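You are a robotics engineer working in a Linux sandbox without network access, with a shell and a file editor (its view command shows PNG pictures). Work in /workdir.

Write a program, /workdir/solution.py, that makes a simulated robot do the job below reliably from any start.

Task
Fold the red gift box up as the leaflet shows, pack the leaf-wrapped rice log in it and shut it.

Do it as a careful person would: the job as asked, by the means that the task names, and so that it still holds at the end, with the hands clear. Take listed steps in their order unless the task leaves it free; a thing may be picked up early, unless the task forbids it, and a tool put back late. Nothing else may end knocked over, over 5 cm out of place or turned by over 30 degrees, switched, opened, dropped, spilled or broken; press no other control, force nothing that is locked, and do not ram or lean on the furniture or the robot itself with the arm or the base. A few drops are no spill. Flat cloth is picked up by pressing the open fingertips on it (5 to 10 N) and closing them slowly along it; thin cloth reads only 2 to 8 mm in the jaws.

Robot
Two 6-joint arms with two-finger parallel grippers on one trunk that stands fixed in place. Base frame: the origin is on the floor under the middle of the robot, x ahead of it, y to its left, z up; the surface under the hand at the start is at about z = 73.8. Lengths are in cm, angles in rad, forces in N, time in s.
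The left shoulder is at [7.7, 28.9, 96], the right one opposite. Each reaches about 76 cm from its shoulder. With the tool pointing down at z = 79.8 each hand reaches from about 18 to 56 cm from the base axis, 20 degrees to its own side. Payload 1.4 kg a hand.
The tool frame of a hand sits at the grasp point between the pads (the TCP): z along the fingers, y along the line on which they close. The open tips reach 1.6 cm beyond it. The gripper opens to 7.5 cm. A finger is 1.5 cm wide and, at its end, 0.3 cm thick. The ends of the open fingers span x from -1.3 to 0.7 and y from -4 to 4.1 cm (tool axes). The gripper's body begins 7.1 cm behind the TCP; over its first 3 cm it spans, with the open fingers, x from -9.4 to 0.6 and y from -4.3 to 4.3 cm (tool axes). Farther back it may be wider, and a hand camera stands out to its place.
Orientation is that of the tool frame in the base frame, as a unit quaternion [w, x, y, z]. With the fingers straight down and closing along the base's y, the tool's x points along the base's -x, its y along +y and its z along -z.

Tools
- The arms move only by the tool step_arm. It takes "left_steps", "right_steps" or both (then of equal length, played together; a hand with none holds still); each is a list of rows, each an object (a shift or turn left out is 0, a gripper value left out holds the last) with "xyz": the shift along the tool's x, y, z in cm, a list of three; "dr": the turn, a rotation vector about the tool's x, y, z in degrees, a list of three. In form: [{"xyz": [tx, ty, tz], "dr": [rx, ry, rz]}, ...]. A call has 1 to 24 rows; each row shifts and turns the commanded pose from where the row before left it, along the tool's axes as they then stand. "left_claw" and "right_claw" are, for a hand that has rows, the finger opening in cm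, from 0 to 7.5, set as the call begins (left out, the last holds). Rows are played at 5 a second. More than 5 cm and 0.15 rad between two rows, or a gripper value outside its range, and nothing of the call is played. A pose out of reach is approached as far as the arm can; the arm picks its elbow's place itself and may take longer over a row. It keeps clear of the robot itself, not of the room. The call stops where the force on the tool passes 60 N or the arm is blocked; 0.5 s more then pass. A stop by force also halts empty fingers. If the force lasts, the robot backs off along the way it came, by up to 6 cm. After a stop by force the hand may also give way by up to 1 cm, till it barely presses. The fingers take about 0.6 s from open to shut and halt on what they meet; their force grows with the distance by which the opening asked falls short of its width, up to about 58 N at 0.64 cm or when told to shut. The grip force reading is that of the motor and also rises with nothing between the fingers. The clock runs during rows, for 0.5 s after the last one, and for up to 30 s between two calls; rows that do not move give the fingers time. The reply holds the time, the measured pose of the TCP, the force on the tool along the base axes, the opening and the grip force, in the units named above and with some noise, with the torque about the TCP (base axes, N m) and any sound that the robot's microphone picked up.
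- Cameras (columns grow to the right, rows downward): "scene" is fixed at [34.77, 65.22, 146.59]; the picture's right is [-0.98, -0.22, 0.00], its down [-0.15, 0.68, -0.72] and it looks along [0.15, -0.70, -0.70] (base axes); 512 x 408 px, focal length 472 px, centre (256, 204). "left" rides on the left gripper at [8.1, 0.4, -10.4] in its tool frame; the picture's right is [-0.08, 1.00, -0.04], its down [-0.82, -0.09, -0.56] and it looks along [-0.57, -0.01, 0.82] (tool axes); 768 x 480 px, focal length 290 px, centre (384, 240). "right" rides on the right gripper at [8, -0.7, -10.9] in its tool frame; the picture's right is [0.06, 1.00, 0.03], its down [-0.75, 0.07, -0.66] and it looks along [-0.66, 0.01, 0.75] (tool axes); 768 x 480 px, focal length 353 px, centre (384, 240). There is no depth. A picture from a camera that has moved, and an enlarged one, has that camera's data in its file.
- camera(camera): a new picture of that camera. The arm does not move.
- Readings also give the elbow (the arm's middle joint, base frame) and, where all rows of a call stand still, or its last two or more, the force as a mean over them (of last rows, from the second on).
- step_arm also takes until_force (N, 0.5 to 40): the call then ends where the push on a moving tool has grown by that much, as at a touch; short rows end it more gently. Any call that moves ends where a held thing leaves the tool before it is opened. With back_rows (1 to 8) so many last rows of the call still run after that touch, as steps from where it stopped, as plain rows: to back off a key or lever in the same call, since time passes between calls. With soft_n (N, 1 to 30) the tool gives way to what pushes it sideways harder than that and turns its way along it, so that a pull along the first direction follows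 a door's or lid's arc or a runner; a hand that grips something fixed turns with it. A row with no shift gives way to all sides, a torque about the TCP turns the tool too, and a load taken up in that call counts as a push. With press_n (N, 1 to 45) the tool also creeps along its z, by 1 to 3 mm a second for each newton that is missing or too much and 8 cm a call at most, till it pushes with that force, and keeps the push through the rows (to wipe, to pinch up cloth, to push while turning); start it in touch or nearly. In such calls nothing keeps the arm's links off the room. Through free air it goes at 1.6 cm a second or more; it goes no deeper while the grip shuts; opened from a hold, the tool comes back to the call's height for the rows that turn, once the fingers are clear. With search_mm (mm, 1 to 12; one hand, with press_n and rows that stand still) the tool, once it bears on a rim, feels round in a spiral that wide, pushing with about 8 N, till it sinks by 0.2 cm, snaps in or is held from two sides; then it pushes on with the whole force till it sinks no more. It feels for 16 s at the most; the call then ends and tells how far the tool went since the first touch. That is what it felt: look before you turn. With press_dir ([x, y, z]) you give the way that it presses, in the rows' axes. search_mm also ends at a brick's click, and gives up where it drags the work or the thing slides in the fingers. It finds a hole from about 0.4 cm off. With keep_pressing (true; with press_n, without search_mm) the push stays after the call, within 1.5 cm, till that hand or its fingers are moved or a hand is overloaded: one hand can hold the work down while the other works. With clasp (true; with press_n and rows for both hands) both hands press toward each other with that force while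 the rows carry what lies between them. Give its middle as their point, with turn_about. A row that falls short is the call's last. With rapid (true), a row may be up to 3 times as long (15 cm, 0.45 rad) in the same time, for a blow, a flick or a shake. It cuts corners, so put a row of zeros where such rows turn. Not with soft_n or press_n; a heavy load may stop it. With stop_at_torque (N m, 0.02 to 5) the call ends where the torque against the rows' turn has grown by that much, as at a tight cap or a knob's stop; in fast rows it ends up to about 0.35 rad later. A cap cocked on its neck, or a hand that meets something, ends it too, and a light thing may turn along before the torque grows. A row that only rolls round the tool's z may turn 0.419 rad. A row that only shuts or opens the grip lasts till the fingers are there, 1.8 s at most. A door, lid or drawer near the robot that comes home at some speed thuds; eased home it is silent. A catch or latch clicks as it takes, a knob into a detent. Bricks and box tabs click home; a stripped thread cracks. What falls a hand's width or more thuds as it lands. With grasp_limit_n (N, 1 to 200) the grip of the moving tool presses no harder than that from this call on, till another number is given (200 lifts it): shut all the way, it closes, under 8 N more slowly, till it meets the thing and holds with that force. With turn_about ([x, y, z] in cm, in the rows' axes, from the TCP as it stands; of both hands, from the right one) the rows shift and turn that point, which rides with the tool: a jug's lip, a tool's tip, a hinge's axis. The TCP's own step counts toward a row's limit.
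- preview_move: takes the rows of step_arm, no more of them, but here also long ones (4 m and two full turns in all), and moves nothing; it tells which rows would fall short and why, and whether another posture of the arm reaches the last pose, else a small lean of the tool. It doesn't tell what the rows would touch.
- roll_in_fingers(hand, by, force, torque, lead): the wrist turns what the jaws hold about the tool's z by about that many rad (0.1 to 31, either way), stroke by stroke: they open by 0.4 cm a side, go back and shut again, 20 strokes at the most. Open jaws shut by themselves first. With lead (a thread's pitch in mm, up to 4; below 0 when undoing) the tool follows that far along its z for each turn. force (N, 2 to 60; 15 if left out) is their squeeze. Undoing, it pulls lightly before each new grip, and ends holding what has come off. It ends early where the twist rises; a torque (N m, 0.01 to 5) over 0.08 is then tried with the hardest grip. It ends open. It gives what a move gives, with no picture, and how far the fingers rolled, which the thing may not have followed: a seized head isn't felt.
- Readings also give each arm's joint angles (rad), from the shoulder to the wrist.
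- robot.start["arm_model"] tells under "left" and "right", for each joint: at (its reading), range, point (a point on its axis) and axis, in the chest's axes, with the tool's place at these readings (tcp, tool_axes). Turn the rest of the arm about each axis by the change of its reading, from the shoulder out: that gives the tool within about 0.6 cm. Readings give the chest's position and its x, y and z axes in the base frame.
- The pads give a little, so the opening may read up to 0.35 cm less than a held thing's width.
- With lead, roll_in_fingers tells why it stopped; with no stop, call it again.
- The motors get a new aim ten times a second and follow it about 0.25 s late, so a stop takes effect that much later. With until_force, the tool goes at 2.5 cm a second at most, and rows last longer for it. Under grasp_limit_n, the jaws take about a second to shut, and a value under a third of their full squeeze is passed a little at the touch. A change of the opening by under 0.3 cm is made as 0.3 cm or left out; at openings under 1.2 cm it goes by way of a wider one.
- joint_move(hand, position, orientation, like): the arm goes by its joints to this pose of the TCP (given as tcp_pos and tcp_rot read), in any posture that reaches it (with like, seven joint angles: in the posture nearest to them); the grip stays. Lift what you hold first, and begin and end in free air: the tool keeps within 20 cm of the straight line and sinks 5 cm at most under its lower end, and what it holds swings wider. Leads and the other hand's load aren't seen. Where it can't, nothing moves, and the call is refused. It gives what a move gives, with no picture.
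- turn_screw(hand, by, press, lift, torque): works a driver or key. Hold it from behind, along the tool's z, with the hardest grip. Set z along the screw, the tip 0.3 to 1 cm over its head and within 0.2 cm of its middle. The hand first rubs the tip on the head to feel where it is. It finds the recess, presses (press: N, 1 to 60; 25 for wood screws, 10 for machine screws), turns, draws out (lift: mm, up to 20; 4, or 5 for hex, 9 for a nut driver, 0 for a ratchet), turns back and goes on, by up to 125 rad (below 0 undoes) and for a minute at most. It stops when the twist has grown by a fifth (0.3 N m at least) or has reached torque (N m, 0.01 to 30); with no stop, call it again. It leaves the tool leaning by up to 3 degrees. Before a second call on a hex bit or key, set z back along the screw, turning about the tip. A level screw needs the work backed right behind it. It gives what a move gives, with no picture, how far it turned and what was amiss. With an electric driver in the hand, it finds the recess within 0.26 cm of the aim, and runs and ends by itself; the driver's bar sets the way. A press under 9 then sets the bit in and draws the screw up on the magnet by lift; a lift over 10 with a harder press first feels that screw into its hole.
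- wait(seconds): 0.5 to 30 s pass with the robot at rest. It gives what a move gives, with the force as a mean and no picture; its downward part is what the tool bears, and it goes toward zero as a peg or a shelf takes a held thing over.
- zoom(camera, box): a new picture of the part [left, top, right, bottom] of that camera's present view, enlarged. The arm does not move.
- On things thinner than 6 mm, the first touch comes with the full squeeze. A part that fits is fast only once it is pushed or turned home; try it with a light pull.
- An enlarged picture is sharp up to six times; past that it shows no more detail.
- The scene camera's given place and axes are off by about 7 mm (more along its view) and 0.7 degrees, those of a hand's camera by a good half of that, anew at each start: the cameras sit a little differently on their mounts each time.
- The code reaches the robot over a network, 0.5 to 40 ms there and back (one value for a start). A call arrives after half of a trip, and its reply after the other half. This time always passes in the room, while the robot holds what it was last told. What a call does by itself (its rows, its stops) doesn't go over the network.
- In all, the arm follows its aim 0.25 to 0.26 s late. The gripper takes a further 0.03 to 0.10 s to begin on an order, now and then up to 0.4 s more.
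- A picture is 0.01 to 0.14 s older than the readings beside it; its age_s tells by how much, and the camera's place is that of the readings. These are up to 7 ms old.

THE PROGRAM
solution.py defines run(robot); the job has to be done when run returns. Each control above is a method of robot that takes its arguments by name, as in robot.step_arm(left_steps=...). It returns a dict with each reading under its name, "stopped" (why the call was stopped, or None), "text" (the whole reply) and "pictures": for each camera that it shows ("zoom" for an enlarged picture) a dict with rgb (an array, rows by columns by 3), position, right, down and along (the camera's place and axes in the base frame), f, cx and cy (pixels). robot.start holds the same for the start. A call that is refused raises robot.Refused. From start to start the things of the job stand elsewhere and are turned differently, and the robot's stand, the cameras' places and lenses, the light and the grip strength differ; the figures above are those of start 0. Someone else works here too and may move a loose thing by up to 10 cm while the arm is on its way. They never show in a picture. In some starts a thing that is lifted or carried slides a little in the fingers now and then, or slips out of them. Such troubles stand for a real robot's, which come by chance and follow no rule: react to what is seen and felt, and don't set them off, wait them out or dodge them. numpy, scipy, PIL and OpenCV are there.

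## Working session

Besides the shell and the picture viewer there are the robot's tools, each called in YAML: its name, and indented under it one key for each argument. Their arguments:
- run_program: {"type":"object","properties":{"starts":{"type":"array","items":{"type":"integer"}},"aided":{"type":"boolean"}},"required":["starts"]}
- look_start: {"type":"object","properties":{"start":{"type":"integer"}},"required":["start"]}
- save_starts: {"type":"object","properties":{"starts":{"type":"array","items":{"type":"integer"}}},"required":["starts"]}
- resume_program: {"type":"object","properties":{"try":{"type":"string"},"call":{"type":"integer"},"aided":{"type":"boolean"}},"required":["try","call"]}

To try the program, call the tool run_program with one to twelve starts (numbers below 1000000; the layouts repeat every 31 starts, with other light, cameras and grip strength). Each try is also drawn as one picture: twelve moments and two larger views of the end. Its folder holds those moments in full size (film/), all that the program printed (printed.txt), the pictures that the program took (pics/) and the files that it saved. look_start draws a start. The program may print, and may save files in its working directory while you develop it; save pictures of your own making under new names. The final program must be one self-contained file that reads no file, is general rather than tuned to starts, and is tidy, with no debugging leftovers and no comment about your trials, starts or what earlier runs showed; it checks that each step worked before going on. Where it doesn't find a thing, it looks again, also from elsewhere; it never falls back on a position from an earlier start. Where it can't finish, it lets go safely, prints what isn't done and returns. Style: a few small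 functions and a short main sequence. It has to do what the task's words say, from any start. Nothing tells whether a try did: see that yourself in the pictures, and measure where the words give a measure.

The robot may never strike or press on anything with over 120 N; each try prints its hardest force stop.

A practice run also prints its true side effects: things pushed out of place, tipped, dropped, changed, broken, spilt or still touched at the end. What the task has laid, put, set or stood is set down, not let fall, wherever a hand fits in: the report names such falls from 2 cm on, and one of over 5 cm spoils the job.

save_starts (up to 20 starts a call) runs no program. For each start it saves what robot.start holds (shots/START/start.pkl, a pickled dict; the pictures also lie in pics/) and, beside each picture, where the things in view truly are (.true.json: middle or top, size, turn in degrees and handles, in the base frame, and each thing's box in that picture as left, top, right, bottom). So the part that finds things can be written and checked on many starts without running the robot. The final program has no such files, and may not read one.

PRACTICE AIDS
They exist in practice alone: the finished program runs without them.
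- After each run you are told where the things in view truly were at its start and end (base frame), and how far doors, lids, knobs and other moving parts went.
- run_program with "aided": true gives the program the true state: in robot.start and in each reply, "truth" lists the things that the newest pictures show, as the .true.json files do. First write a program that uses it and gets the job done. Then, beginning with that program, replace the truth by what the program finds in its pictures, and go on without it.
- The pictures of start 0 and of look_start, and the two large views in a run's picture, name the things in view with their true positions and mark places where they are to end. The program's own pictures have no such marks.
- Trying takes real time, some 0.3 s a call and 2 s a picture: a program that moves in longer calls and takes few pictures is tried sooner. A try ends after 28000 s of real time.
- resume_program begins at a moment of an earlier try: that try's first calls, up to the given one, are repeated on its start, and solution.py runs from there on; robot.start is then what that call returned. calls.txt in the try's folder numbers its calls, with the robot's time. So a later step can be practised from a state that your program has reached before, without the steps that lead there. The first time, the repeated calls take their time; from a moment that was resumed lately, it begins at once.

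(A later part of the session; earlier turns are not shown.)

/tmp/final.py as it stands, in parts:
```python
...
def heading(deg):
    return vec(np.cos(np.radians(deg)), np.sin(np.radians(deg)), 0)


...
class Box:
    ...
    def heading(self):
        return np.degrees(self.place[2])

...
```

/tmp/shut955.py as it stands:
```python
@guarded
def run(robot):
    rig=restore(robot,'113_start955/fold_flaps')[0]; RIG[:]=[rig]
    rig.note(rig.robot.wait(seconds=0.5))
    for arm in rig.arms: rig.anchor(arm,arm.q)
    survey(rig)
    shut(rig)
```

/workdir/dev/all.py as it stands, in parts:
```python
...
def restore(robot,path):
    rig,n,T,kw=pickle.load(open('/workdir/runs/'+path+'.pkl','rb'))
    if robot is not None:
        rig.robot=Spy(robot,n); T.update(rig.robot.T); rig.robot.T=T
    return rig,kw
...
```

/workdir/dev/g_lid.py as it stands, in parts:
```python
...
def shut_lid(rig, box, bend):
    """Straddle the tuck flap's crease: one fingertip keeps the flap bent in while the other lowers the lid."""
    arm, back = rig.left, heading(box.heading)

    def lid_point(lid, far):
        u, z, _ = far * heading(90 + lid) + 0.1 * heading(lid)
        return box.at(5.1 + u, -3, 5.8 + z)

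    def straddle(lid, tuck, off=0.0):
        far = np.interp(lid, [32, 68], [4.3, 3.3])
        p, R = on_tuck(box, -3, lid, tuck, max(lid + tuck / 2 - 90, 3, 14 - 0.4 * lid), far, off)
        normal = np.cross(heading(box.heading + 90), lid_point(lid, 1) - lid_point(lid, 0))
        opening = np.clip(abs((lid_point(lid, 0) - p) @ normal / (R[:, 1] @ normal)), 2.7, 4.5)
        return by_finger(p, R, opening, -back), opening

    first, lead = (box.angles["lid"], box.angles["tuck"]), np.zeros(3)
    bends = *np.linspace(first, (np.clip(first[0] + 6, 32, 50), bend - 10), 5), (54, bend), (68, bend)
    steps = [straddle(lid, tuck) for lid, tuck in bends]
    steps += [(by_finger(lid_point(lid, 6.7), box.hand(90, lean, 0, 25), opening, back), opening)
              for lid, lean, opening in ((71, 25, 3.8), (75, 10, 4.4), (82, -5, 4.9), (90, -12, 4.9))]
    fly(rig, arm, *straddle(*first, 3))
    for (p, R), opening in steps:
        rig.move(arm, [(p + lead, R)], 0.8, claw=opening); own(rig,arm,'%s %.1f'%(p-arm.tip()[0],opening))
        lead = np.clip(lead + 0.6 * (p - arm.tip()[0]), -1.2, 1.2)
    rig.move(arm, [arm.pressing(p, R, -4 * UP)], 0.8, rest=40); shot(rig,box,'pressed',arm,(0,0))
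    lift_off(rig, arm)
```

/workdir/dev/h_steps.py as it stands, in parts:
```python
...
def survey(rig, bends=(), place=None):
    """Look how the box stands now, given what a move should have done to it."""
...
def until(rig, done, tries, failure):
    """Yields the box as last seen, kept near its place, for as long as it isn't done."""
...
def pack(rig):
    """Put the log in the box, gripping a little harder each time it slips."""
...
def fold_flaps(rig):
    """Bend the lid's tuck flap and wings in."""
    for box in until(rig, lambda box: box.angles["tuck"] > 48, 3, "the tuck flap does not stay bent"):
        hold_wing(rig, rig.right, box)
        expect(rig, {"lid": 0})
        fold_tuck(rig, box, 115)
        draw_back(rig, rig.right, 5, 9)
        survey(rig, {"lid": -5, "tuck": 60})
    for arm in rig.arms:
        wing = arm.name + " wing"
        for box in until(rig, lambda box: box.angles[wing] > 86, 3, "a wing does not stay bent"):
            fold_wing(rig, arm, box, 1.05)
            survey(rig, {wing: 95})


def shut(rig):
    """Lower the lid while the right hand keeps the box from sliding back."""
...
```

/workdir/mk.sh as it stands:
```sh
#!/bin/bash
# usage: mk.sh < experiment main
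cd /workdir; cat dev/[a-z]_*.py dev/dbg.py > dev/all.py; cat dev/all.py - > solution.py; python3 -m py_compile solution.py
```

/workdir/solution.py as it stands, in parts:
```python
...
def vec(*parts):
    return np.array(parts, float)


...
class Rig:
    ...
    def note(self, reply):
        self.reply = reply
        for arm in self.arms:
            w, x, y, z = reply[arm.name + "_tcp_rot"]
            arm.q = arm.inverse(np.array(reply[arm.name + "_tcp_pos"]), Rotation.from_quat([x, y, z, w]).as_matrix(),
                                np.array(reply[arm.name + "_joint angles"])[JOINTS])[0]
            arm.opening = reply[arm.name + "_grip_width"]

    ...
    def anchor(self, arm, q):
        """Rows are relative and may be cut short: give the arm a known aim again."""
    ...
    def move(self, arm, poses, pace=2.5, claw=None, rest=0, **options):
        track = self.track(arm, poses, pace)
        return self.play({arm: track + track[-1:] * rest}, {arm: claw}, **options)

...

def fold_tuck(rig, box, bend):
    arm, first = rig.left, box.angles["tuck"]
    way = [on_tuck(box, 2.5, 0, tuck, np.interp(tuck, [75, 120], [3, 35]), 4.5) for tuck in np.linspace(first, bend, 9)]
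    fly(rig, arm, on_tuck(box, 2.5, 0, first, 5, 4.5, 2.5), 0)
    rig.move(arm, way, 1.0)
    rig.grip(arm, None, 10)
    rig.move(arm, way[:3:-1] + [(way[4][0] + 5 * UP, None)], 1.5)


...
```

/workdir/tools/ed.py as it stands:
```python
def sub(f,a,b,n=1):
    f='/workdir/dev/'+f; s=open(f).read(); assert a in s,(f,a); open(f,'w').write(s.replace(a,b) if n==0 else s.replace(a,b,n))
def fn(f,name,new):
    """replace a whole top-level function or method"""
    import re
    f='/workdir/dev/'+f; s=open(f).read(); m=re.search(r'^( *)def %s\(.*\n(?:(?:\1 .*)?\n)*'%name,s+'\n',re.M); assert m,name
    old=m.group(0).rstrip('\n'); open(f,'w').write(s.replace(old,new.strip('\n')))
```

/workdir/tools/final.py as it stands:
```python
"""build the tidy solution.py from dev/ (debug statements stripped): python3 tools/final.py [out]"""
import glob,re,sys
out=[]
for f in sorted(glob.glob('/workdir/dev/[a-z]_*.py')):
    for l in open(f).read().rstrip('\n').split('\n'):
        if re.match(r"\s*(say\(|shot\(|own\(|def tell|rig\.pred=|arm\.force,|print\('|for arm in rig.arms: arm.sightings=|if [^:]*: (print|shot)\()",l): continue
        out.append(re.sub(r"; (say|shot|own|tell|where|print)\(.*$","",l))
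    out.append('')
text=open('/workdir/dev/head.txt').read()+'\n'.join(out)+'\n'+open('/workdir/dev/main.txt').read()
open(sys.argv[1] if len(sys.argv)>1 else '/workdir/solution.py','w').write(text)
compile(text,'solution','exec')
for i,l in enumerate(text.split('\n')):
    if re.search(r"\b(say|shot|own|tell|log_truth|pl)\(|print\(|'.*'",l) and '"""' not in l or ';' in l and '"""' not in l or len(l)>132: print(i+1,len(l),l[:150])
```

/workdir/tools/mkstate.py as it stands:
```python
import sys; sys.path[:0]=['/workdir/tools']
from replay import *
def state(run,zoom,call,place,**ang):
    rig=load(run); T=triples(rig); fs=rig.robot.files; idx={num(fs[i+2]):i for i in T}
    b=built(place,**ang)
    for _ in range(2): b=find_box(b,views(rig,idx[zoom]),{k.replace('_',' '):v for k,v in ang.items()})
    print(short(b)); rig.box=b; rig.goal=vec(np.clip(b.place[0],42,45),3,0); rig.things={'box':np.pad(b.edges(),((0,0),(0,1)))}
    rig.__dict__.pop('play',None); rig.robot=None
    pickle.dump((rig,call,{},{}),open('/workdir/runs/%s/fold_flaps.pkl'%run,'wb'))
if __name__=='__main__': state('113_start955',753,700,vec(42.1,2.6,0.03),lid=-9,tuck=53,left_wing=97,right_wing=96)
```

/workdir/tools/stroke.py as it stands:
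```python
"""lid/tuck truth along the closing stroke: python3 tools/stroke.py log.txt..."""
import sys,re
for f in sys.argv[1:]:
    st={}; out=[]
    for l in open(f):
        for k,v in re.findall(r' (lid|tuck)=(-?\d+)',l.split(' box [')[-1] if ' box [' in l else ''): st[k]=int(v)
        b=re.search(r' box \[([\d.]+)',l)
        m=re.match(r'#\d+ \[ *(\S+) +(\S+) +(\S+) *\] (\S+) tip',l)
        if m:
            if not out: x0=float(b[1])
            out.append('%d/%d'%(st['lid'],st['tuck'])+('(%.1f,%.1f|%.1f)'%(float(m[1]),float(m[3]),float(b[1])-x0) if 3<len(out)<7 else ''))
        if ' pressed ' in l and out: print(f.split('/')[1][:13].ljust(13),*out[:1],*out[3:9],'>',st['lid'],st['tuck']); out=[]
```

```bash
cd /workdir && python3 - <<'E'
import sys; sys.path[:0]=['tools','dev']
from ed import *
sub('h_steps.py',"""    for box in until(rig, lambda box: box.angles["tuck"] > 48, 3, "the tuck flap does not stay bent"):
""","""    tries = until(rig, lambda box: box.angles["tuck"] > 48, 3, "the tuck flap does not stay bent")
    for box, bend in zip(tries, (115, 132, 132)):
""")
sub('h_steps.py',"fold_tuck(rig, box, 115)","fold_tuck(rig, box, bend)")
from mkstate import *
import shutil
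shutil.copy('runs/113_start955/fold_flaps.pkl','/tmp/ff.pkl')
state('113_start955',683,631,vec(42.1,2.7,0.02),lid=-23,tuck=13)
shutil.move('runs/113_start955/fold_flaps.pkl','runs/113_start955/pack.pkl'); shutil.copy('/tmp/ff.pkl','runs/113_start955/fold_flaps.pkl')
E
./mk.sh <<'E'
@guarded
def run(robot):
    rig=restore(robot,'113_start955/pack')[0]; RIG[:]=[rig]
    rig.note(rig.robot.wait(seconds=0.5))
    for arm in rig.arms: rig.anchor(arm,arm.q)
    survey(rig)
    fold_flaps(rig); shut(rig)
E
sed -i 's/box.angles\["tuck"\] > 48/box.angles["tuck"] > 56/' solution.py; grep -n '"tuck"\] > 56' -A2 solution.py
```

```text
[42.1  2.8] 1 F=87 B=90 lid=-23 tuck=13 wL=-0 wR=-1
1636:    tries = until(rig, lambda box: box.angles["tuck"] > 56, 3, "the tuck flap does not stay bent")
1637-    for box, bend in zip(tries, (115, 132, 132)):
1638-        hold_wing(rig, rig.right, box)
```

resume_program:
  try: "113_start955"
  call: 631
  aided: true

```text
start 955: the program ran to its end; ended at 1347 s after 114 calls; force stops 0; side effects: none; picture: runs/120_start955/film.png
truly, at the start (base frame, cm): red gift box middle [40.6, 5.2, 73.9], turned -103.0 degrees; leaf-wrapped rice log middle [63.2, -14.6, 76.0], turned 40.0 degrees; red gift box inside top [40.9, 5.1, 74.0], turned -103.0 degrees; red gift box left front ear middle [35.4, 17.7, 73.9], turned to -0.0 degrees (shut 90.0, open 0.0); red gift box left outer wall middle [43.2, 16.8, 73.9], turned to -0.0 degrees (shut 90.0, open 0.0); red gift box left wall top middle [43.9, 19.8, 73.9], turned to -0.0 degrees (shut 90.0, open 0.0); red gift box left inner wall middle [44.5, 22.8, 73.9], turned to -0.0 degrees (shut 90.0, open 0.0); red gift box front wall middle [32.8, 6.9, 73.9],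 turned to -0.0 degrees (shut 90.0, open 0.0); red gift box right inner wall middle [36.6, -12.4, 73.9], turned to -0.0 degrees (shut 90.0, open 0.0); red gift box right wall top middle [37.2, -9.5, 73.9], turned to -0.0 degrees (shut 90.0, open 0.0); red gift box right front ear middle [30.5, -3.9, 73.9], turned to -0.0 degrees (shut 90.0, open 0.0); red gift box right outer wall middle [37.9, -6.5, 73.9], turned to -0.0 degrees (shut 90.0, open 0.0); red gift box left back ear middle [50.6, 14.3, 73.9], turned to -0.0 degrees (shut 90.0, open 0.0); red gift box right back ear middle [45.7, -7.3, 73.9], turned to -0.0 degrees (shut 90.0, open 0.0); red gift box back wall middle [48.3, 3.4, 73.9], turned to -0.0 degrees (shut 90.0, open 0.0); red gift box left lid wing middle [58.4, 11.8, 73.9], turned to -0.0 degrees (shut 90.0, open 0.0)
truly, at the end (base frame, cm): red gift box middle [41.5, 2.6, 73.8], turned -91.0 degrees; red gift box left wall top middle [41.6, 11.4, 79.5], turned to 90.9 degrees (shut 90.0, open 0.0); red gift box left outer wall middle [41.6, 11.7, 76.7], turned to 89.5 degrees (shut 90.0, open 0.0); red gift box left lid wing middle [41.5, 10.6, 77.2], turned to 94.6 degrees (shut 90.0, open 0.0); red gift box left inner wall middle [41.6, 11.2, 76.8], turned to 88.4 degrees (shut 90.0, open 0.0); red gift box right wall top middle [41.4, -6.3, 79.5], turned to 94.3 degrees (shut 90.0, open 0.0); red gift box right outer wall middle [41.4, -6.5, 76.7], turned to 89.6 degrees (shut 90.0, open 0.0); red gift box right lid wing middle [41.3, -5.5, 77.2], turned to 95.3 degrees (shut 90.0, open 0.0); red gift box right inner wall middle [41.4, -6.0, 76.7], turned to 85.0 degrees (shut 90.0, open 0.0); red gift box lid middle [41.5, 2.6, 79.3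], turned to 91.1 degrees (shut 90.0, open 0.0); red gift box front wall middle [36.3, 2.6, 76.7], turned to 89.1 degrees (shut 90.0, open 0.0); red gift box tuck flap middle [36.5, 2.6, 76.6], turned to 88.5 degrees (shut 90.0, open 0.0); filter chamber middle [45.2, -48.2, 76.5], turned -132.0 degrees; red gift box back wall middle [46.5, 2.5, 76.7], turned to 91.3 degrees (shut 90.0, open 0.0)
truly, parts that move: red gift box left front ear turns from 90 (shut) to 0 (open) degrees: -0 at the start, -24.6 to 172 on the way, 89.5 at the end; red gift box left outer wall turns from 90 (shut) to 0 (open) degrees: -0 at the start, -0.5 to 90.6 on the way, 89.5 at the end; red gift box left wall top turns from 90 (shut) to 0 (open) degrees: -0 at the start, -2.5 to 92.4 on the way, 90.9 at the end; red gift box left inner wall turns from 90 (shut) to 0 (open) degrees: -0 at the start, -0 to 131.7 on the way, 88.4 at the end; red gift box front wall turns from 90 (shut) to 0 (open) degrees: -0 at the start, -0 to 148.1 on the way, 89.1 at the end; red gift box right inner wall turns from 90 (shut) to 0 (open) degrees: -0 at the start, -0 to 107.4 on the way, 85 at the end; red gift box right wall top turns from 90 (shut) to 0 (open) degrees: -0 at the start, -4.6 to 100.4 on the way, 94.3 at the end; red gift box right front ear turns from 90 (shut) to 0 (open) degrees: -0 at the start, -24.6 to 172 on the way, 89.7 at the end
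```

```bash
cd /workdir && cp bak/112/solution.py solution.py; d=$(ls -d runs/* | tail -1); python3 tools/stroke.py $d/log.txt; grep -v '^#[0-9]* \[' $d/log.txt | cut -c1-200
```

```text
120_start955  -7/56 30/93 36/109(0.3,-0.3|0.0) 57/126(0.0,0.1|0.1) 66/132(-0.5,-0.2|0.1) 67/120 73/103 > 91 88
off [0.35 0.17 0.  ]
#637 survey [42.2  2.8] 1  {B?:0>90 lid?:0>-23} box [41.8, 2.6, 73.8] 1 t0 F=90 tuck=11 eFL=90 eFR=90 eBL=89 oL=90 tL=91 iL=88 oR=90 tR=94 iR=85
#644 tuck tip [44.28  4.57 15.92] aim [42.96  5.21 14.18] F [ 2. -1.  3.] box [42.1, 2.5, 73.8] 2 t0 B=91 tuck=97 eBL=90
#655 survey [42.5  2.5] 2  {} box [42.1, 2.5, 73.8] 2 t0 lid=-11 tuck=54
#669 wing 1.01 tip [46.8   8.55 10.7 ] aim [47.1   8.63 10.61] F [-2.  1.  0.] box [42.1, 2.3, 73.9] 1 t0 lid=-2 tuck=58 wL=162
#680 survey [42.5  2.4] 2  {} box [42.1, 2.3, 73.8] 1 t0 lid=-8 tuck=54 wL=95
#694 wing 1.01 tip [46.95 -3.36 10.5 ] aim [47.69 -3.17 10.77] F [-4. -1.  1.] box [41.8, 2.5, 73.9] 2 t0 lid=-3 tuck=60 eBR=90 wR=164
#705 survey [42.2  2.6] 2  {} box [41.8, 2.5, 73.8] 2 t0 lid=-8 tuck=54 wR=95
#710 survey [42.   2.6] 2  {} box [41.8, 2.5, 73.8] 1 t0 
#736 pressed tip [38.24 -0.55  6.6 ] aim [37.66  0.17  5.05] F [-2.  2.  5.] box [41.5, 2.6, 73.8] -1 t0 
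#745 survey [41.6  2.5] -0  {lid:91>87 tuck?:88>102 iL:179>168} box [41.5, 2.6, 73.8] -1 t0 
```

```bash
cd /workdir && cp runs/120_start955/solution.py solution.py && sed -i 's/box.angles\["tuck"\] > 56/box.angles["tuck"] > 61/' solution.py; grep -c '"tuck"\] > 61' solution.py
```

```text
1
```

resume_program:
  try: "113_start955"
  call: 631
  aided: true

```text
start 955: the program ran to its end; ended at 1383 s after 132 calls; force stops 0; side effects: none; picture: runs/121_start955/film.png
truly, at the start (base frame, cm): red gift box middle [40.6, 5.2, 73.9], turned -103.0 degrees; leaf-wrapped rice log middle [63.2, -14.6, 76.0], turned 40.0 degrees; red gift box inside top [40.9, 5.1, 74.0], turned -103.0 degrees; red gift box left front ear middle [35.4, 17.7, 73.9], turned to -0.0 degrees (shut 90.0, open 0.0); red gift box left outer wall middle [43.2, 16.8, 73.9], turned to -0.0 degrees (shut 90.0, open 0.0); red gift box left wall top middle [43.9, 19.8, 73.9], turned to -0.0 degrees (shut 90.0, open 0.0); red gift box left inner wall middle [44.5, 22.8, 73.9], turned to -0.0 degrees (shut 90.0, open 0.0); red gift box front wall middle [32.8, 6.9, 73.9], turned to -0.0 degrees (shut 90.0, open 0.0); red gift box right inner wall middle [36.6, -12.4, 73.9], turned to -0.0 degrees (shut 90.0, open 0.0); red gift box right wall top middle [37.2, -9.5, 73.9], turned to -0.0 degrees (shut 90.0, open 0.0); red gift box right front ear middle [30.5, -3.9, 73.9], turned to -0.0 degrees (shut 90.0, open 0.0); red gift box right outer wall middle [37.9, -6.5, 73.9], turned to -0.0 degrees (shut 90.0, open 0.0); red gift box left back ear middle [50.6, 14.3, 73.9], turned to -0.0 degrees (shut 90.0, open 0.0); red gift box right back ear middle [45.7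, -7.3, 73.9], turned to -0.0 degrees (shut 90.0, open 0.0); red gift box back wall middle [48.3, 3.4, 73.9], turned to -0.0 degrees (shut 90.0, open 0.0); red gift box left lid wing middle [58.4, 11.8, 73.9], turned to -0.0 degrees (shut 90.0, open 0.0)
truly, at the end (base frame, cm): red gift box middle [41.2, 2.3, 73.8], turned -90.0 degrees; leaf-wrapped rice log middle [41.2, 2.5, 76.1], turned 179.0 degrees; red gift box left lid wing middle [41.6, 10.4, 82.5], turned to 93.6 degrees (shut 90.0, open 0.0); red gift box left wall top middle [41.2, 11.2, 79.5], turned to 90.9 degrees (shut 90.0, open 0.0); red gift box tuck flap middle [38.3, 2.3, 86.6], turned to 82.2 degrees (shut 90.0, open 0.0); red gift box right lid wing middle [41.6, -5.8, 82.5], turned to 93.9 degrees (shut 90.0, open 0.0); red gift box left outer wall middle [41.2, 11.4, 76.7], turned to 89.5 degrees (shut 90.0, open 0.0); red gift box left inner wall middle [41.2, 10.9, 76.8], turned to 88.4 degrees (shut 90.0, open 0.0); red gift box right wall top middle [41.2, -6.6, 79.5], turned to 94.3 degrees (shut 90.0, open 0.0); red gift box lid middle [43.4, 2.3, 83.7], turned to 34.3 degrees (shut 90.0, open 0.0); red gift box right outer wall middle [41.2, -6.8, 76.7], turned to 89.6 degrees (shut 90.0, open 0.0); red gift box right inner wall middle [41.2, -6.3, 76.7], turned to 85.0 degrees (shut 90.0, open 0.0); red gift box front wall middle [36.1, 2.3, 76.7], turned to 90.1 degrees (shut 90.0, open 0.0); filter chamber middle [45.2, -48.2, 76.5], turned -132.0 degrees; red gift box back wall middle [46.3, 2.3, 76.7], turned to 90.4 degrees (shut 90.0, open 0.0)
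truly, parts that move: red gift box left front ear turns from 90 (shut) to 0 (open) degrees: -0 at the start, -0 to 89.5 on the way, 89.5 at the end; red gift box left outer wall turns from 90 (shut) to 0 (open) degrees: -0 at the start, -0 to 89.5 on the way, 89.5 at the end; red gift box left wall top turns from 90 (shut) to 0 (open) degrees: -0 at the start, -0 to 90.9 on the way, 90.9 at the end; red gift box left inner wall turns from 90 (shut) to 0 (open) degrees: -0 at the start, -0 to 88.4 on the way, 88.4 at the end; red gift box front wall turns from 90 (shut) to 0 (open) degrees: -0 at the start, -0 to 90.1 on the way, 90.1 at the end; red gift box right inner wall turns from 90 (shut) to 0 (open) degrees: -0 at the start, -0 to 85 on the way, 85 at the end; red gift box right wall top turns from 90 (shut) to 0 (open) degrees: -0 at the start, -0 to 94.3 on the way, 94.3 at the end; red gift box right front ear turns from 90 (shut) to 0 (open) degrees: -0 at the start, -0 to 89.8 on the way, 89.8 at the end
```

```bash
cd /workdir && cp bak/112/solution.py solution.py; d=$(ls -d runs/* | tail -1); python3 tools/stroke.py $d/log.txt; grep -v '^#[0-9]* \[' $d/log.txt | cut -c1-200
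```

```text
121_start955  -8/79 21/107 27/123(-0.1,-0.2|-0.4) 35/140(-0.7,-0.7|-0.9) 52/145(-0.5,-0.8|-1.3) 63/140 62/132 > 56 119
off [0.32 0.18 0.01]
#637 survey [42.1  2.8] 1  {} box [41.8, 2.6, 73.8] 1 t0 F=90 B=89 lid=-23 tuck=11 oL=90 tL=91 iL=88 oR=90 tR=94 iR=85
#644 tuck tip [44.03  4.69 15.56] aim [42.93  5.22 14.18] F [ 4. -2.  2.] box [42.3, 2.6, 73.8] 2 t0 B=91 tuck=102 eFL=90
#655 survey [42.7  2.6] 2  {} box [42.3, 2.6, 73.8] 2 t0 lid=-11 tuck=57
#662 tuck tip [44.53  5.04 13.53] aim [44.61  5.13 12.89] F [-6.  2.  2.] box [42.5, 2.5, 73.9] 2 t0 tuck=131
#673 survey [43.   2.7] 3  {} box [42.6, 2.5, 73.9] 2 t0 tuck=74
#687 wing 1.01 tip [46.92  8.75 10.58] aim [47.48  8.8  10.57] F [-2.  1.  0.] box [42.4, 2.2, 73.8] 3 t0 lid=-2 tuck=76 wL=161
#698 survey [42.8  2.3] 3  {} box [42.4, 2.2, 73.8] 3 t0 lid=-8 tuck=74 wL=94
#712 wing 1.01 tip [47.35 -3.41 10.54] aim [47.98 -3.26 10.75] F [-3. -1.  0.] box [42.4, 2.5, 73.9] 3 t0 tuck=75 eBR=90 wR=162
#723 survey [42.7  2.6] 3  {} box [42.4, 2.5, 73.8] 3 t0 tuck=74 wR=94
#728 survey [42.5  2.7] 3  {} box [42.4, 2.6, 73.8] 3 t0 eBL=90
#754 pressed tip [40.44 -1.05  9.02] aim [38.12  0.05  5.04] F [-3.  3. 12.] box [41.2, 2.3, 73.8] 0 t0 B=89 tuck=119
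#763 survey [41.4  2.3] 1  {iL:179>188 wR:94>87} box [41.2, 2.3, 73.8] 0 t0 B=90 lid=34 tuck=82
CRASH Trouble('the lid does not stay shut') [('run', 1816), ('shut', 1652), ('until', 1464)]
```

```bash
cd /workdir && python3 - <<'E'
import sys; sys.path[:0]=['tools','dev']
from ed import *
sub('h_steps.py',"""    tries = until(rig, lambda box: box.angles["tuck"] > 48, 3, "the tuck flap does not stay bent")
    for box, bend in zip(tries, (115, 132, 132)):
""","""    for box in until(rig, lambda box: box.angles["tuck"] > 48, 3, "the tuck flap does not stay bent"):
""")
sub('h_steps.py',"fold_tuck(rig, box, bend)","fold_tuck(rig, box, 115)")
sub('g_lid.py',"""        far = np.interp(lid, [32, 68], [4.3, 3.3])
""","""        far = 3.3 + np.interp(lid, [32, 68], [slip, 0])
""")
sub('g_lid.py','''while the other lowers the lid."""
    arm, back = rig.left, heading(box.heading)
''','''while the other lowers the lid.
    The less the flap is bent at first, the farther that fingertip slips toward the crease, so the farther out it starts."""
    arm, back, slip = rig.left, heading(box.heading), np.interp(box.angles["tuck"], [53, 68], [1, 0])
''')
E
./mk.sh < /tmp/shut955.py; python3 tools/final.py /tmp/new.py; diff bak/112/solution.py /tmp/new.py; sed -n 720,725p runs/121_start955/calls.txt
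```

```text
5 77 table top. A place is (x, y, heading in rad); bends and leans are in degrees.
253 73             print(f"The {arm.name} arm's aim stays uncertain: {refusal}")
1685 59             print(f"Trouble in {step.__name__}: {trouble}")
1697 101             print("Not done:", ", ".join(left.__name__.replace("_", " ") for left in STEPS[number:]))
1699 48     print("The box is folded, packed and shut.")
1408,1409c1408,1410
<     """Straddle the tuck flap's crease: one fingertip keeps the flap bent in while the other lowers the lid."""
<     arm, back = rig.left, heading(box.heading)
---
>     """Straddle the tuck flap's crease: one fingertip keeps the flap bent in while the other lowers the lid.
>     The less the flap is bent at first, the farther that fingertip slips toward the crease, so the farther out it starts."""
>     arm, back, slip = rig.left, heading(box.heading), np.interp(box.angles["tuck"], [53, 68], [1, 0])
1416c1417,1418
<         p, R = on_tuck(box, -3, lid, tuck, max(lid + tuck / 2 - 90, 3, 14 - 0.4 * lid), 3.3, off)
---
>         far = 3.3 + np.interp(lid, [32, 68], [slip, 0])
>         p, R = on_tuck(box, -3, lid, tuck, max(lid + tuck / 2 - 90, 3, 14 - 0.4 * lid), far, off)
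720 1331.5 s joint_move
721 1331.6 s camera
722 1331.6 s camera
723 1331.7 s zoom
724 1338.0 s step_arm
725 1340.6 s step_arm
```

resume_program:
  try: "113_start955"
  call: 700
  aided: true

```text
start 955: the program ran to its end; ended at 1348 s after 46 calls; force stops 0; side effects: none; picture: runs/122_start955/film.png
truly, at the start (base frame, cm): red gift box middle [40.6, 5.2, 73.9], turned -103.0 degrees; leaf-wrapped rice log middle [63.2, -14.6, 76.0], turned 40.0 degrees; red gift box inside top [40.9, 5.1, 74.0], turned -103.0 degrees; red gift box left front ear middle [35.4, 17.7, 73.9], turned to -0.0 degrees (shut 90.0, open 0.0); red gift box left outer wall middle [43.2, 16.8, 73.9], turned to -0.0 degrees (shut 90.0, open 0.0); red gift box left wall top middle [43.9, 19.8, 73.9], turned to -0.0 degrees (shut 90.0, open 0.0); red gift box left inner wall middle [44.5, 22.8, 73.9], turned to -0.0 degrees (shut 90.0, open 0.0); red gift box front wall middle [32.8, 6.9, 73.9], turned to -0.0 degrees (shut 90.0, open 0.0); red gift box right inner wall middle [36.6, -12.4, 73.9], turned to -0.0 degrees (shut 90.0, open 0.0); red gift box right wall top middle [37.2, -9.5, 73.9], turned to -0.0 degrees (shut 90.0, open 0.0); red gift box right front ear middle [30.5, -3.9, 73.9], turned to -0.0 degrees (shut 90.0, open 0.0); red gift box right outer wall middle [37.9, -6.5, 73.9], turned to -0.0 degrees (shut 90.0, open 0.0); red gift box left back ear middle [50.6, 14.3, 73.9], turned to -0.0 degrees (shut 90.0, open 0.0); red gift box right back ear middle [45.7, -7.3, 73.9], turned to -0.0 degrees (shut 90.0, open 0.0); red gift box back wall middle [48.3, 3.4, 73.9], turned to -0.0 degrees (shut 90.0, open 0.0); red gift box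 left lid wing middle [58.4, 11.8, 73.9], turned to -0.0 degrees (shut 90.0, open 0.0)
truly, at the end (base frame, cm): red gift box middle [41.8, 2.6, 73.9], turned -88.0 degrees; red gift box left wall top middle [41.6, 11.4, 79.5], turned to 90.9 degrees (shut 90.0, open 0.0); red gift box left outer wall middle [41.6, 11.7, 76.7], turned to 89.5 degrees (shut 90.0, open 0.0); red gift box left lid wing middle [41.6, 10.6, 77.2], turned to 95.9 degrees (shut 90.0, open 0.0); red gift box left inner wall middle [41.6, 11.1, 76.8], turned to 88.4 degrees (shut 90.0, open 0.0); red gift box right wall top middle [42.1, -6.3, 79.5], turned to 94.3 degrees (shut 90.0, open 0.0); red gift box right outer wall middle [42.1, -6.5, 76.7], turned to 89.6 degrees (shut 90.0, open 0.0); red gift box right lid wing middle [42.0, -5.5, 77.2], turned to 96.3 degrees (shut 90.0, open 0.0); red gift box right inner wall middle [42.1, -6.0, 76.7], turned to 85.0 degrees (shut 90.0, open 0.0); red gift box lid middle [41.8, 2.6, 79.3], turned to 91.1 degrees (shut 90.0, open 0.0); red gift box front wall middle [36.7, 2.4, 76.7], turned to 89.1 degrees (shut 90.0, open 0.0); red gift box tuck flap middle [36.9, 2.4, 76.6], turned to 88.5 degrees (shut 90.0, open 0.0); filter chamber middle [45.2, -48.2, 76.5], turned -132.0 degrees; red gift box back wall middle [46.9, 2.7, 76.7], turned to 91.3 degrees (shut 90.0, open 0.0)
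truly, parts that move: red gift box left front ear turns from 90 (shut) to 0 (open) degrees: -0 at the start, -0 to -0 on the way, -0 at the end; red gift box left outer wall turns from 90 (shut) to 0 (open) degrees: -0 at the start, -0 to 89.5 on the way, 89.5 at the end; red gift box left wall top turns from 90 (shut) to 0 (open) degrees: -0 at the start, -0 to 90.9 on the way, 90.9 at the end; red gift box left inner wall turns from 90 (shut) to 0 (open) degrees: -0 at the start, -0 to 88.4 on the way, 88.4 at the end; red gift box front wall turns from 90 (shut) to 0 (open) degrees: -0 at the start, -0 to 90.1 on the way, 89.1 at the end; red gift box right inner wall turns from 90 (shut) to 0 (open) degrees: -0 at the start, -0 to 85 on the way, 85 at the end; red gift box right wall top turns from 90 (shut) to 0 (open) degrees: -0 at the start, -0 to 94.3 on the way, 94.3 at the end; red gift box right front ear turns from 90 (shut) to 0 (open) degrees: -0 at the start, -0 to 89.8 on the way, 89.8 at the end
```

resume_program:
  try: "121_start955"
  call: 723
  aided: true

```text
start 955: the program ran to its end; ended at 1382 s after 46 calls; force stops 0; side effects: none; picture: runs/123_start955/film.png
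truly, at the start (base frame, cm): red gift box middle [40.6, 5.2, 73.9], turned -103.0 degrees; leaf-wrapped rice log middle [63.2, -14.6, 76.0], turned 40.0 degrees; red gift box inside top [40.9, 5.1, 74.0], turned -103.0 degrees; red gift box left front ear middle [35.4, 17.7, 73.9], turned to -0.0 degrees (shut 90.0, open 0.0); red gift box left outer wall middle [43.2, 16.8, 73.9], turned to -0.0 degrees (shut 90.0, open 0.0); red gift box left wall top middle [43.9, 19.8, 73.9], turned to -0.0 degrees (shut 90.0, open 0.0); red gift box left inner wall middle [44.5, 22.8, 73.9], turned to -0.0 degrees (shut 90.0, open 0.0); red gift box front wall middle [32.8, 6.9, 73.9], turned to -0.0 degrees (shut 90.0, open 0.0); red gift box right inner wall middle [36.6, -12.4, 73.9], turned to -0.0 degrees (shut 90.0, open 0.0); red gift box right wall top middle [37.2, -9.5, 73.9], turned to -0.0 degrees (shut 90.0, open 0.0); red gift box right front ear middle [30.5, -3.9, 73.9], turned to -0.0 degrees (shut 90.0, open 0.0); red gift box right outer wall middle [37.9, -6.5, 73.9], turned to -0.0 degrees (shut 90.0, open 0.0); red gift box left back ear middle [50.6, 14.3, 73.9], turned to -0.0 degrees (shut 90.0, open 0.0); red gift box right back ear middle [45.7, -7.3, 73.9], turned to -0.0 degrees (shut 90.0, open 0.0); red gift box back wall middle [48.3, 3.4, 73.9], turned to -0.0 degrees (shut 90.0, open 0.0); red gift box left lid wing middle [58.4, 11.8, 73.9], turned to -0.0 degrees (shut 90.0, open 0.0)
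truly, at the end (base frame, cm): red gift box middle [42.4, 2.6, 73.8], turned -87.0 degrees; red gift box left wall top middle [42.0, 11.4, 79.5], turned to 90.9 degrees (shut 90.0, open 0.0); red gift box left outer wall middle [41.9, 11.7, 76.7], turned to 89.5 degrees (shut 90.0, open 0.0); red gift box left lid wing middle [42.0, 10.7, 77.2], turned to 93.6 degrees (shut 90.0, open 0.0); red gift box left inner wall middle [42.0, 11.2, 76.8], turned to 88.4 degrees (shut 90.0, open 0.0); red gift box right wall top middle [42.8, -6.3, 79.5], turned to 94.3 degrees (shut 90.0, open 0.0); red gift box right outer wall middle [42.8, -6.5, 76.7], turned to 89.6 degrees (shut 90.0, open 0.0); red gift box right lid wing middle [42.7, -5.5, 77.2], turned to 93.9 degrees (shut 90.0, open 0.0); red gift box right inner wall middle [42.8, -6.0, 76.7], turned to 85.0 degrees (shut 90.0, open 0.0); red gift box lid middle [42.4, 2.6, 79.3], turned to 91.1 degrees (shut 90.0, open 0.0); red gift box front wall middle [37.3, 2.3, 76.7], turned to 89.1 degrees (shut 90.0, open 0.0); red gift box tuck flap middle [37.5, 2.3, 76.6], turned to 88.5 degrees (shut 90.0, open 0.0); filter chamber middle [45.2, -48.2, 76.5], turned -132.0 degrees; red gift box back wall middle [47.4, 2.8, 76.7], turned to 91.3 degrees (shut 90.0, open 0.0)
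truly, parts that move: red gift box left front ear turns from 90 (shut) to 0 (open) degrees: -0 at the start, -0 to -0 on the way, -0 at the end; red gift box left outer wall turns from 90 (shut) to 0 (open) degrees: -0 at the start, -0 to 89.5 on the way, 89.5 at the end; red gift box left wall top turns from 90 (shut) to 0 (open) degrees: -0 at the start, -0 to 90.9 on the way, 90.9 at the end; red gift box left inner wall turns from 90 (shut) to 0 (open) degrees: -0 at the start, -0 to 88.4 on the way, 88.4 at the end; red gift box front wall turns from 90 (shut) to 0 (open) degrees: -0 at the start, -0 to 90.1 on the way, 89.1 at the end; red gift box right inner wall turns from 90 (shut) to 0 (open) degrees: -0 at the start, -0 to 85 on the way, 85 at the end; red gift box right wall top turns from 90 (shut) to 0 (open) degrees: -0 at the start, -0 to 94.3 on the way, 94.3 at the end; red gift box right front ear turns from 90 (shut) to 0 (open) degrees: -0 at the start, -0 to 89.8 on the way, 89.8 at the end
```

```bash
cd /workdir && cp bak/112/solution.py solution.py; for d in $(ls -d runs/* | tail -2); do python3 tools/stroke.py $d/log.txt; tail -2 $d/log.txt | cut -c1-200; done
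```

```text
122_start955  -7/51 32/88 44/101(0.6,-0.0|0.1) 65/116(0.5,0.6|0.1) 66/131(-0.7,-0.2|0.2) 65/124 71/104 > 91 88
#737 pressed tip [38.11 -0.5   6.58] aim [37.54  0.2   5.05] F [-2.  1.  5.] box [41.9, 2.6, 73.8] 2 t0 
#746 survey [41.9  2.5] 2  {lid:91>87 wR:96>86} box [41.8, 2.6, 73.9] 2 t0 
123_start955  -8/79 23/104 30/116(-0.1,-0.3|0.0) 56/128(0.1,-0.1|0.0) 69/128(-0.0,-0.0|0.0) 71/114 73/103 > 91 88
#737 pressed tip [38.93 -0.41  6.57] aim [38.37  0.37  5.02] F [-2. -0.  4.] box [42.4, 2.6, 73.8] 3 t0 
#746 survey [42.5  2.5] 3  {lid:91>87 tuck:88>103} box [42.4, 2.6, 73.8] 3 t0 
```

```bash
cd /workdir && python3 tools/final.py >/dev/null && mkdir -p bak/124 && cp solution.py dev/[a-z]_*.py bak/124/ && md5sum solution.py
```

```text
4d43e79a7381779464b8948cba3f806d  solution.py
```

run_program:
  starts: [1240,1242,1243,1245,1247,1249,1252,1257,1259,1265,1267,1269]

```text
start 1240: the program ran to its end; ended at 1174 s after 631 calls; force stops 0; side effects: none; picture: runs/124_start1240/film.png
truly, at the start (base frame, cm): red gift box middle [42.1, 5.6, 73.9], turned -86.0 degrees; leaf-wrapped rice log middle [56.2, -11.8, 76.0], turned -72.0 degrees; red gift box inside top [42.5, 5.6, 74.0], turned -86.0 degrees; red gift box left front ear middle [33.7, 16.1, 73.9], turned to -0.0 degrees (shut 90.0, open 0.0); red gift box left outer wall middle [41.4, 17.5, 73.9], turned to -0.0 degrees (shut 90.0, open 0.0); red gift box left wall top middle [41.2, 20.6, 73.9], turned to -0.0 degrees (shut 90.0, open 0.0); red gift box left inner wall middle [41.0, 23.6, 73.9], turned to -0.0 degrees (shut 90.0, open 0.0); glass with sweet milk middle [31.6, -50.5, 78.0], turned -86.0 degrees; red gift box front wall middle [34.2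, 5.1, 73.9], turned to -0.0 degrees (shut 90.0, open 0.0); red gift box left back ear middle [49.2, 17.1, 73.9], turned to -0.0 degrees (shut 90.0, open 0.0); red gift box back wall middle [50.1, 6.1, 73.9], turned to -0.0 degrees (shut 90.0, open 0.0); filter chamber middle [44.2, -40.7, 76.5], turned -90.0 degrees; red gift box left lid wing middle [57.4, 16.9, 73.9], turned to -0.0 degrees (shut 90.0, open 0.0); red gift box right front ear middle [35.1, -5.9, 73.9], turned to -0.0 degrees (shut 90.0, open 0.0); red gift box lid middle [57.9, 6.5, 73.9], turned to -0.0 degrees (shut 90.0, open 0.0); red gift box right outer wall middle [42.9, -6.3, 73.9], turned to -0.0 degrees (shut 90.0, open 0.0)
truly, at the end (base frame, cm): red gift box left wall top middle [43.0, 12.1, 79.5], turned to 94.3 degrees (shut 90.0, open 0.0); red gift box left outer wall middle [43.0, 12.3, 76.7], turned to 89.6 degrees (shut 90.0, open 0.0); red gift box left lid wing middle [42.9, 11.2, 77.2], turned to 95.9 degrees (shut 90.0, open 0.0); red gift box left inner wall middle [43.0, 11.8, 76.7], turned to 84.9 degrees (shut 90.0, open 0.0); red gift box right wall top middle [42.7, -5.7, 79.5], turned to 95.4 degrees (shut 90.0, open 0.0); filter chamber middle [44.2, -40.7, 76.5], turned -90.0 degrees; red gift box lid middle [42.8, 3.2, 79.3], turned to 91.1 degrees (shut 90.0, open 0.0); red gift box right outer wall middle [42.7, -5.9, 76.7], turned to 89.6 degrees (shut 90.0, open 0.0); red gift box front wall middle [37.7, 3.3, 76.7], turned to 89.1 degrees (shut 90.0, open 0.0); red gift box tuck flap middle [37.9, 3.3, 76.6], turned to 88.4 degrees (shut 90.0, open 0.0); red gift box right lid wing middle [42.7, -4.9, 77.2], turned to 95.1 degrees (shut 90.0, open 0.0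); red gift box right inner wall middle [42.7, -5.4, 76.7], turned to 83.9 degrees (shut 90.0, open 0.0); glass with sweet milk middle [31.6, -50.5, 78.0], turned -86.0 degrees; red gift box back wall middle [47.9, 3.1, 76.7], turned to 91.3 degrees (shut 90.0, open 0.0); filter plate middle [58.7, -40.3, 74.8], turned -34.0 degrees
truly, parts that move: red gift box left front ear turns from 90 (shut) to 0 (open) degrees: -0 at the start, -21.2 to 172 on the way, 89.6 at the end; red gift box left outer wall turns from 90 (shut) to 0 (open) degrees: -0 at the start, -0.1 to 90.6 on the way, 89.6 at the end; red gift box left wall top turns from 90 (shut) to 0 (open) degrees: -0 at the start, -0.1 to 103.3 on the way, 94.3 at the end; red gift box left inner wall turns from 90 (shut) to 0 (open) degrees: -0 at the start, -0.1 to 105.3 on the way, 84.9 at the end; red gift box front wall turns from 90 (shut) to 0 (open) degrees: -0 at the start, -0 to 146.9 on the way, 89.1 at the end; red gift box left back ear turns from 90 (shut) to 0 (open) degrees: -0 at the start, -12.2 to 165.2 on the way, 89.5 at the end; red gift box back wall turns from 90 (shut) to 0 (open) degrees: -0 at the start, -1.1 to 146.6 on the way, 91.3 at the end; red gift box left lid wing turns from 90 (shut) to 0 (open) degrees: -0 at the start, -0 to 164.8 on the way, 95.9 at the end
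The box is folded, packed and shut.

start 1242: the program ran to its end; ended at 1240 s after 652 calls; force stops 0; side effects: none; picture: runs/124_start1242/film.png
truly, at the start (base frame, cm): red gift box middle [48.2, 11.6, 73.5], turned -83.0 degrees; leaf-wrapped rice log middle [67.4, -9.9, 75.6], turned -75.0 degrees; red gift box inside top [48.6, 11.7, 73.6], turned -83.0 degrees; glass with sweet milk middle [45.0, -51.1, 77.3], turned -45.0 degrees; filter chamber middle [54.0, -43.1, 76.0], turned -113.0 degrees; red gift box left front ear middle [39.1, 21.6, 73.5], turned to -0.0 degrees (shut 90.0, open 0.0); red gift box front wall middle [40.4, 10.6, 73.5], turned to -0.0 degrees (shut 90.0, open 0.0); filter plate middle [61.7, -48.0, 74.4], turned -72.0 degrees; red gift box left outer wall middle [46.7, 23.5, 73.5], turned to 0.0 degrees (shut 90.0, open 0.0); coffee serving tray middle [57.3, -66.9, 74.5], turned -119.0 degrees; red gift box left wall top middle [46.4, 26.5, 73.5], turned to -0.0 degrees (shut 90.0, open 0.0); red gift box left inner wall middle [46.0, 29.5, 73.5], turned to -0.0 degrees (shut 90.0, open 0.0); red gift box right front ear middle [41.9, -0.3, 73.5], turned to -0.0 degrees (shut 90.0, open 0.0); red gift box left back ear middle [54.6, 23.6, 73.5], turned to -0.0 degrees (shut 90.0, open 0.0); red gift box right outer wall middle [49.7, -0.2, 73.5], turned to -0.0 degrees (shut 90.0, open 0.0); red gift box back wall middle [56.1, 12.6, 73.5], turned to -0.0 degrees (shut 90.0, open 0.0)
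truly, at the end (base frame, cm): red gift box middle [43.6, 3.2, 73.5], turned -86.0 degrees; red gift box left wall top middle [43.0, 12.0, 79.2], turned to 94.7 degrees (shut 90.0, open 0.0); red gift box left outer wall middle [43.0, 12.3, 76.4], turned to 89.6 degrees (shut 90.0, open 0.0); red gift box left lid wing middle [43.0, 11.2, 76.9], turned to 95.6 degrees (shut 90.0, open 0.0); red gift box left inner wall middle [43.0, 11.8, 76.4], turned to 84.5 degrees (shut 90.0, open 0.0); red gift box right wall top middle [44.2, -5.7, 79.2], turned to 94.4 degrees (shut 90.0, open 0.0); red gift box front wall middle [38.5, 2.8, 76.3], turned to 89.1 degrees (shut 90.0, open 0.0); red gift box right outer wall middle [44.2, -5.9, 76.4], turned to 89.6 degrees (shut 90.0, open 0.0); red gift box lid middle [43.6, 3.2, 79.0], turned to 91.1 degrees (shut 90.0, open 0.0); red gift box tuck flap middle [38.7, 2.8, 76.3], turned to 88.5 degrees (shut 90.0, open 0.0); red gift box right lid wing middle [44.1, -4.8, 76.9], turned to 95.9 degrees (shut 90.0, open 0.0); red gift box right inner wall middle [44.2, -5.4, 76.4], turned to 84.9 degrees (shut 90.0, open 0.0); red gift box back wall middle [48.6, 3.5, 76.4], turned to 91.3 degrees (shut 90.0, open 0.0); filter chamber middle [54.0, -43.1, 76.0], turned -113.0 degrees
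truly, parts that move: red gift box left front ear turns from 90 (shut) to 0 (open) degrees: -0 at the start, -25.9 to 172 on the way, 89.9 at the end; red gift box front wall turns from 90 (shut) to 0 (open) degrees: -0 at the start, -0 to 148.5 on the way, 89.1 at the end; red gift box left outer wall turns from 90 (shut) to 0 (open) degrees: 0 at the start, -3.4 to 90.6 on the way, 89.6 at the end; red gift box left wall top turns from 90 (shut) to 0 (open) degrees: -0 at the start, -0.8 to 102.7 on the way, 94.7 at the end; red gift box left inner wall turns from 90 (shut) to 0 (open) degrees: -0 at the start, -0.5 to 105.7 on the way, 84.5 at the end; red gift box right front ear turns from 90 (shut) to 0 (open) degrees: -0 at the start, -25.9 to 172 on the way, 89.9 at the end; red gift box left back ear turns from 90 (shut) to 0 (open) degrees: -0 at the start, -11.4 to 171.5 on the way, 89.5 at the end; red gift box right outer wall turns from 90 (shut) to 0 (open) degrees: -0 at the start, -0.4 to 90.5 on the way, 89.6 at the end
The box is folded, packed and shut.

start 1243: the program ran to its end; ended at 1200 s after 629 calls; force stops 0; side effects: none; picture: runs/124_start1243/film.png
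truly, at the start (base frame, cm): red gift box middle [43.4, 20.1, 73.6], turned 25.0 degrees; leaf-wrapped rice log middle [52.4, -5.6, 75.7], turned 123.0 degrees; red gift box inside top [43.3, 20.5, 73.7], turned 25.0 degrees; glass with sweet milk middle [38.5, -44.0, 77.6], turned -95.0 degrees; filter chamber middle [46.7, -34.8, 76.2], turned -49.0 degrees; filter plate middle [56.5, -39.2, 74.5], turned -41.0 degrees; red gift box left lid wing middle [27.3, 30.2, 73.6], turned to -0.0 degrees (shut 90.0, open 0.0); red gift box lid middle [36.8, 34.4, 73.6], turned to -0.0 degrees (shut 90.0, open 0.0); red gift box left back ear middle [30.1, 22.5, 73.6], turned to -0.0 degrees (shut 90.0, open 0.0); red gift box back wall middle [40.1, 27.4, 73.6], turned to -0.0 degrees (shut 90.0, open 0.0); coffee serving tray middle [56.0, -58.0, 74.6], turned -115.0 degrees; red gift box tuck flap middle [33.6, 41.3, 73.6], turned to 0.0 degrees (shut 90.0, open 0.0); red gift box left outer wall middle [32.6, 15.1, 73.6], turned to -0.0 degrees (shut 90.0, open 0.0); red gift box left wall top middle [29.8, 13.8, 73.6], turned to -0.0 degrees (shut 90.0, open 0.0); red gift box right lid wing middle [46.1, 38.9, 73.6], turned to -0.0 degrees (shut 90.0, open 0.0); red gift box right back ear middle [50.2, 31.9, 73.6], turned to -0.0 degrees (shut 90.0, open 0.0)
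truly, at the end (base frame, cm): red gift box left wall top middle [42.1, 11.5, 79.3], turned to 94.5 degrees (shut 90.0, open 0.0); red gift box left outer wall middle [42.1, 11.7, 76.4], turned to 89.6 degrees (shut 90.0, open 0.0); red gift box left lid wing middle [41.9, 10.6, 77.0], turned to 95.4 degrees (shut 90.0, open 0.0); red gift box right wall top middle [40.3, -6.2, 79.3], turned to 93.8 degrees (shut 90.0, open 0.0); red gift box left inner wall middle [42.0, 11.2, 76.5], turned to 84.8 degrees (shut 90.0, open 0.0); glass with sweet milk middle [38.5, -44.0, 77.6], turned -95.0 degrees; filter chamber middle [46.7, -34.8, 76.2], turned -49.0 degrees; red gift box right outer wall middle [40.3, -6.4, 76.4], turned to 89.5 degrees (shut 90.0, open 0.0); red gift box right inner wall middle [40.4, -5.9, 76.5], turned to 85.4 degrees (shut 90.0, open 0.0); red gift box right lid wing middle [40.4, -5.3, 77.0], turned to 97.9 degrees (shut 90.0, open 0.0); red gift box front wall middle [36.1, 3.1, 76.4], turned to 89.2 degrees (shut 90.0, open 0.0); red gift box lid middle [41.2, 2.6, 79.1], turned to 91.2 degrees (shut 90.0, open 0.0); red gift box tuck flap middle [36.3, 3.1, 76.3], turned to 88.4 degrees (shut 90.0, open 0.0); red gift box back wall middle [46.2, 2.1, 76.4], turned to 91.3 degrees (shut 90.0, open 0.0); filter plate middle [56.5, -39.2, 74.5], turned -41.0 degrees
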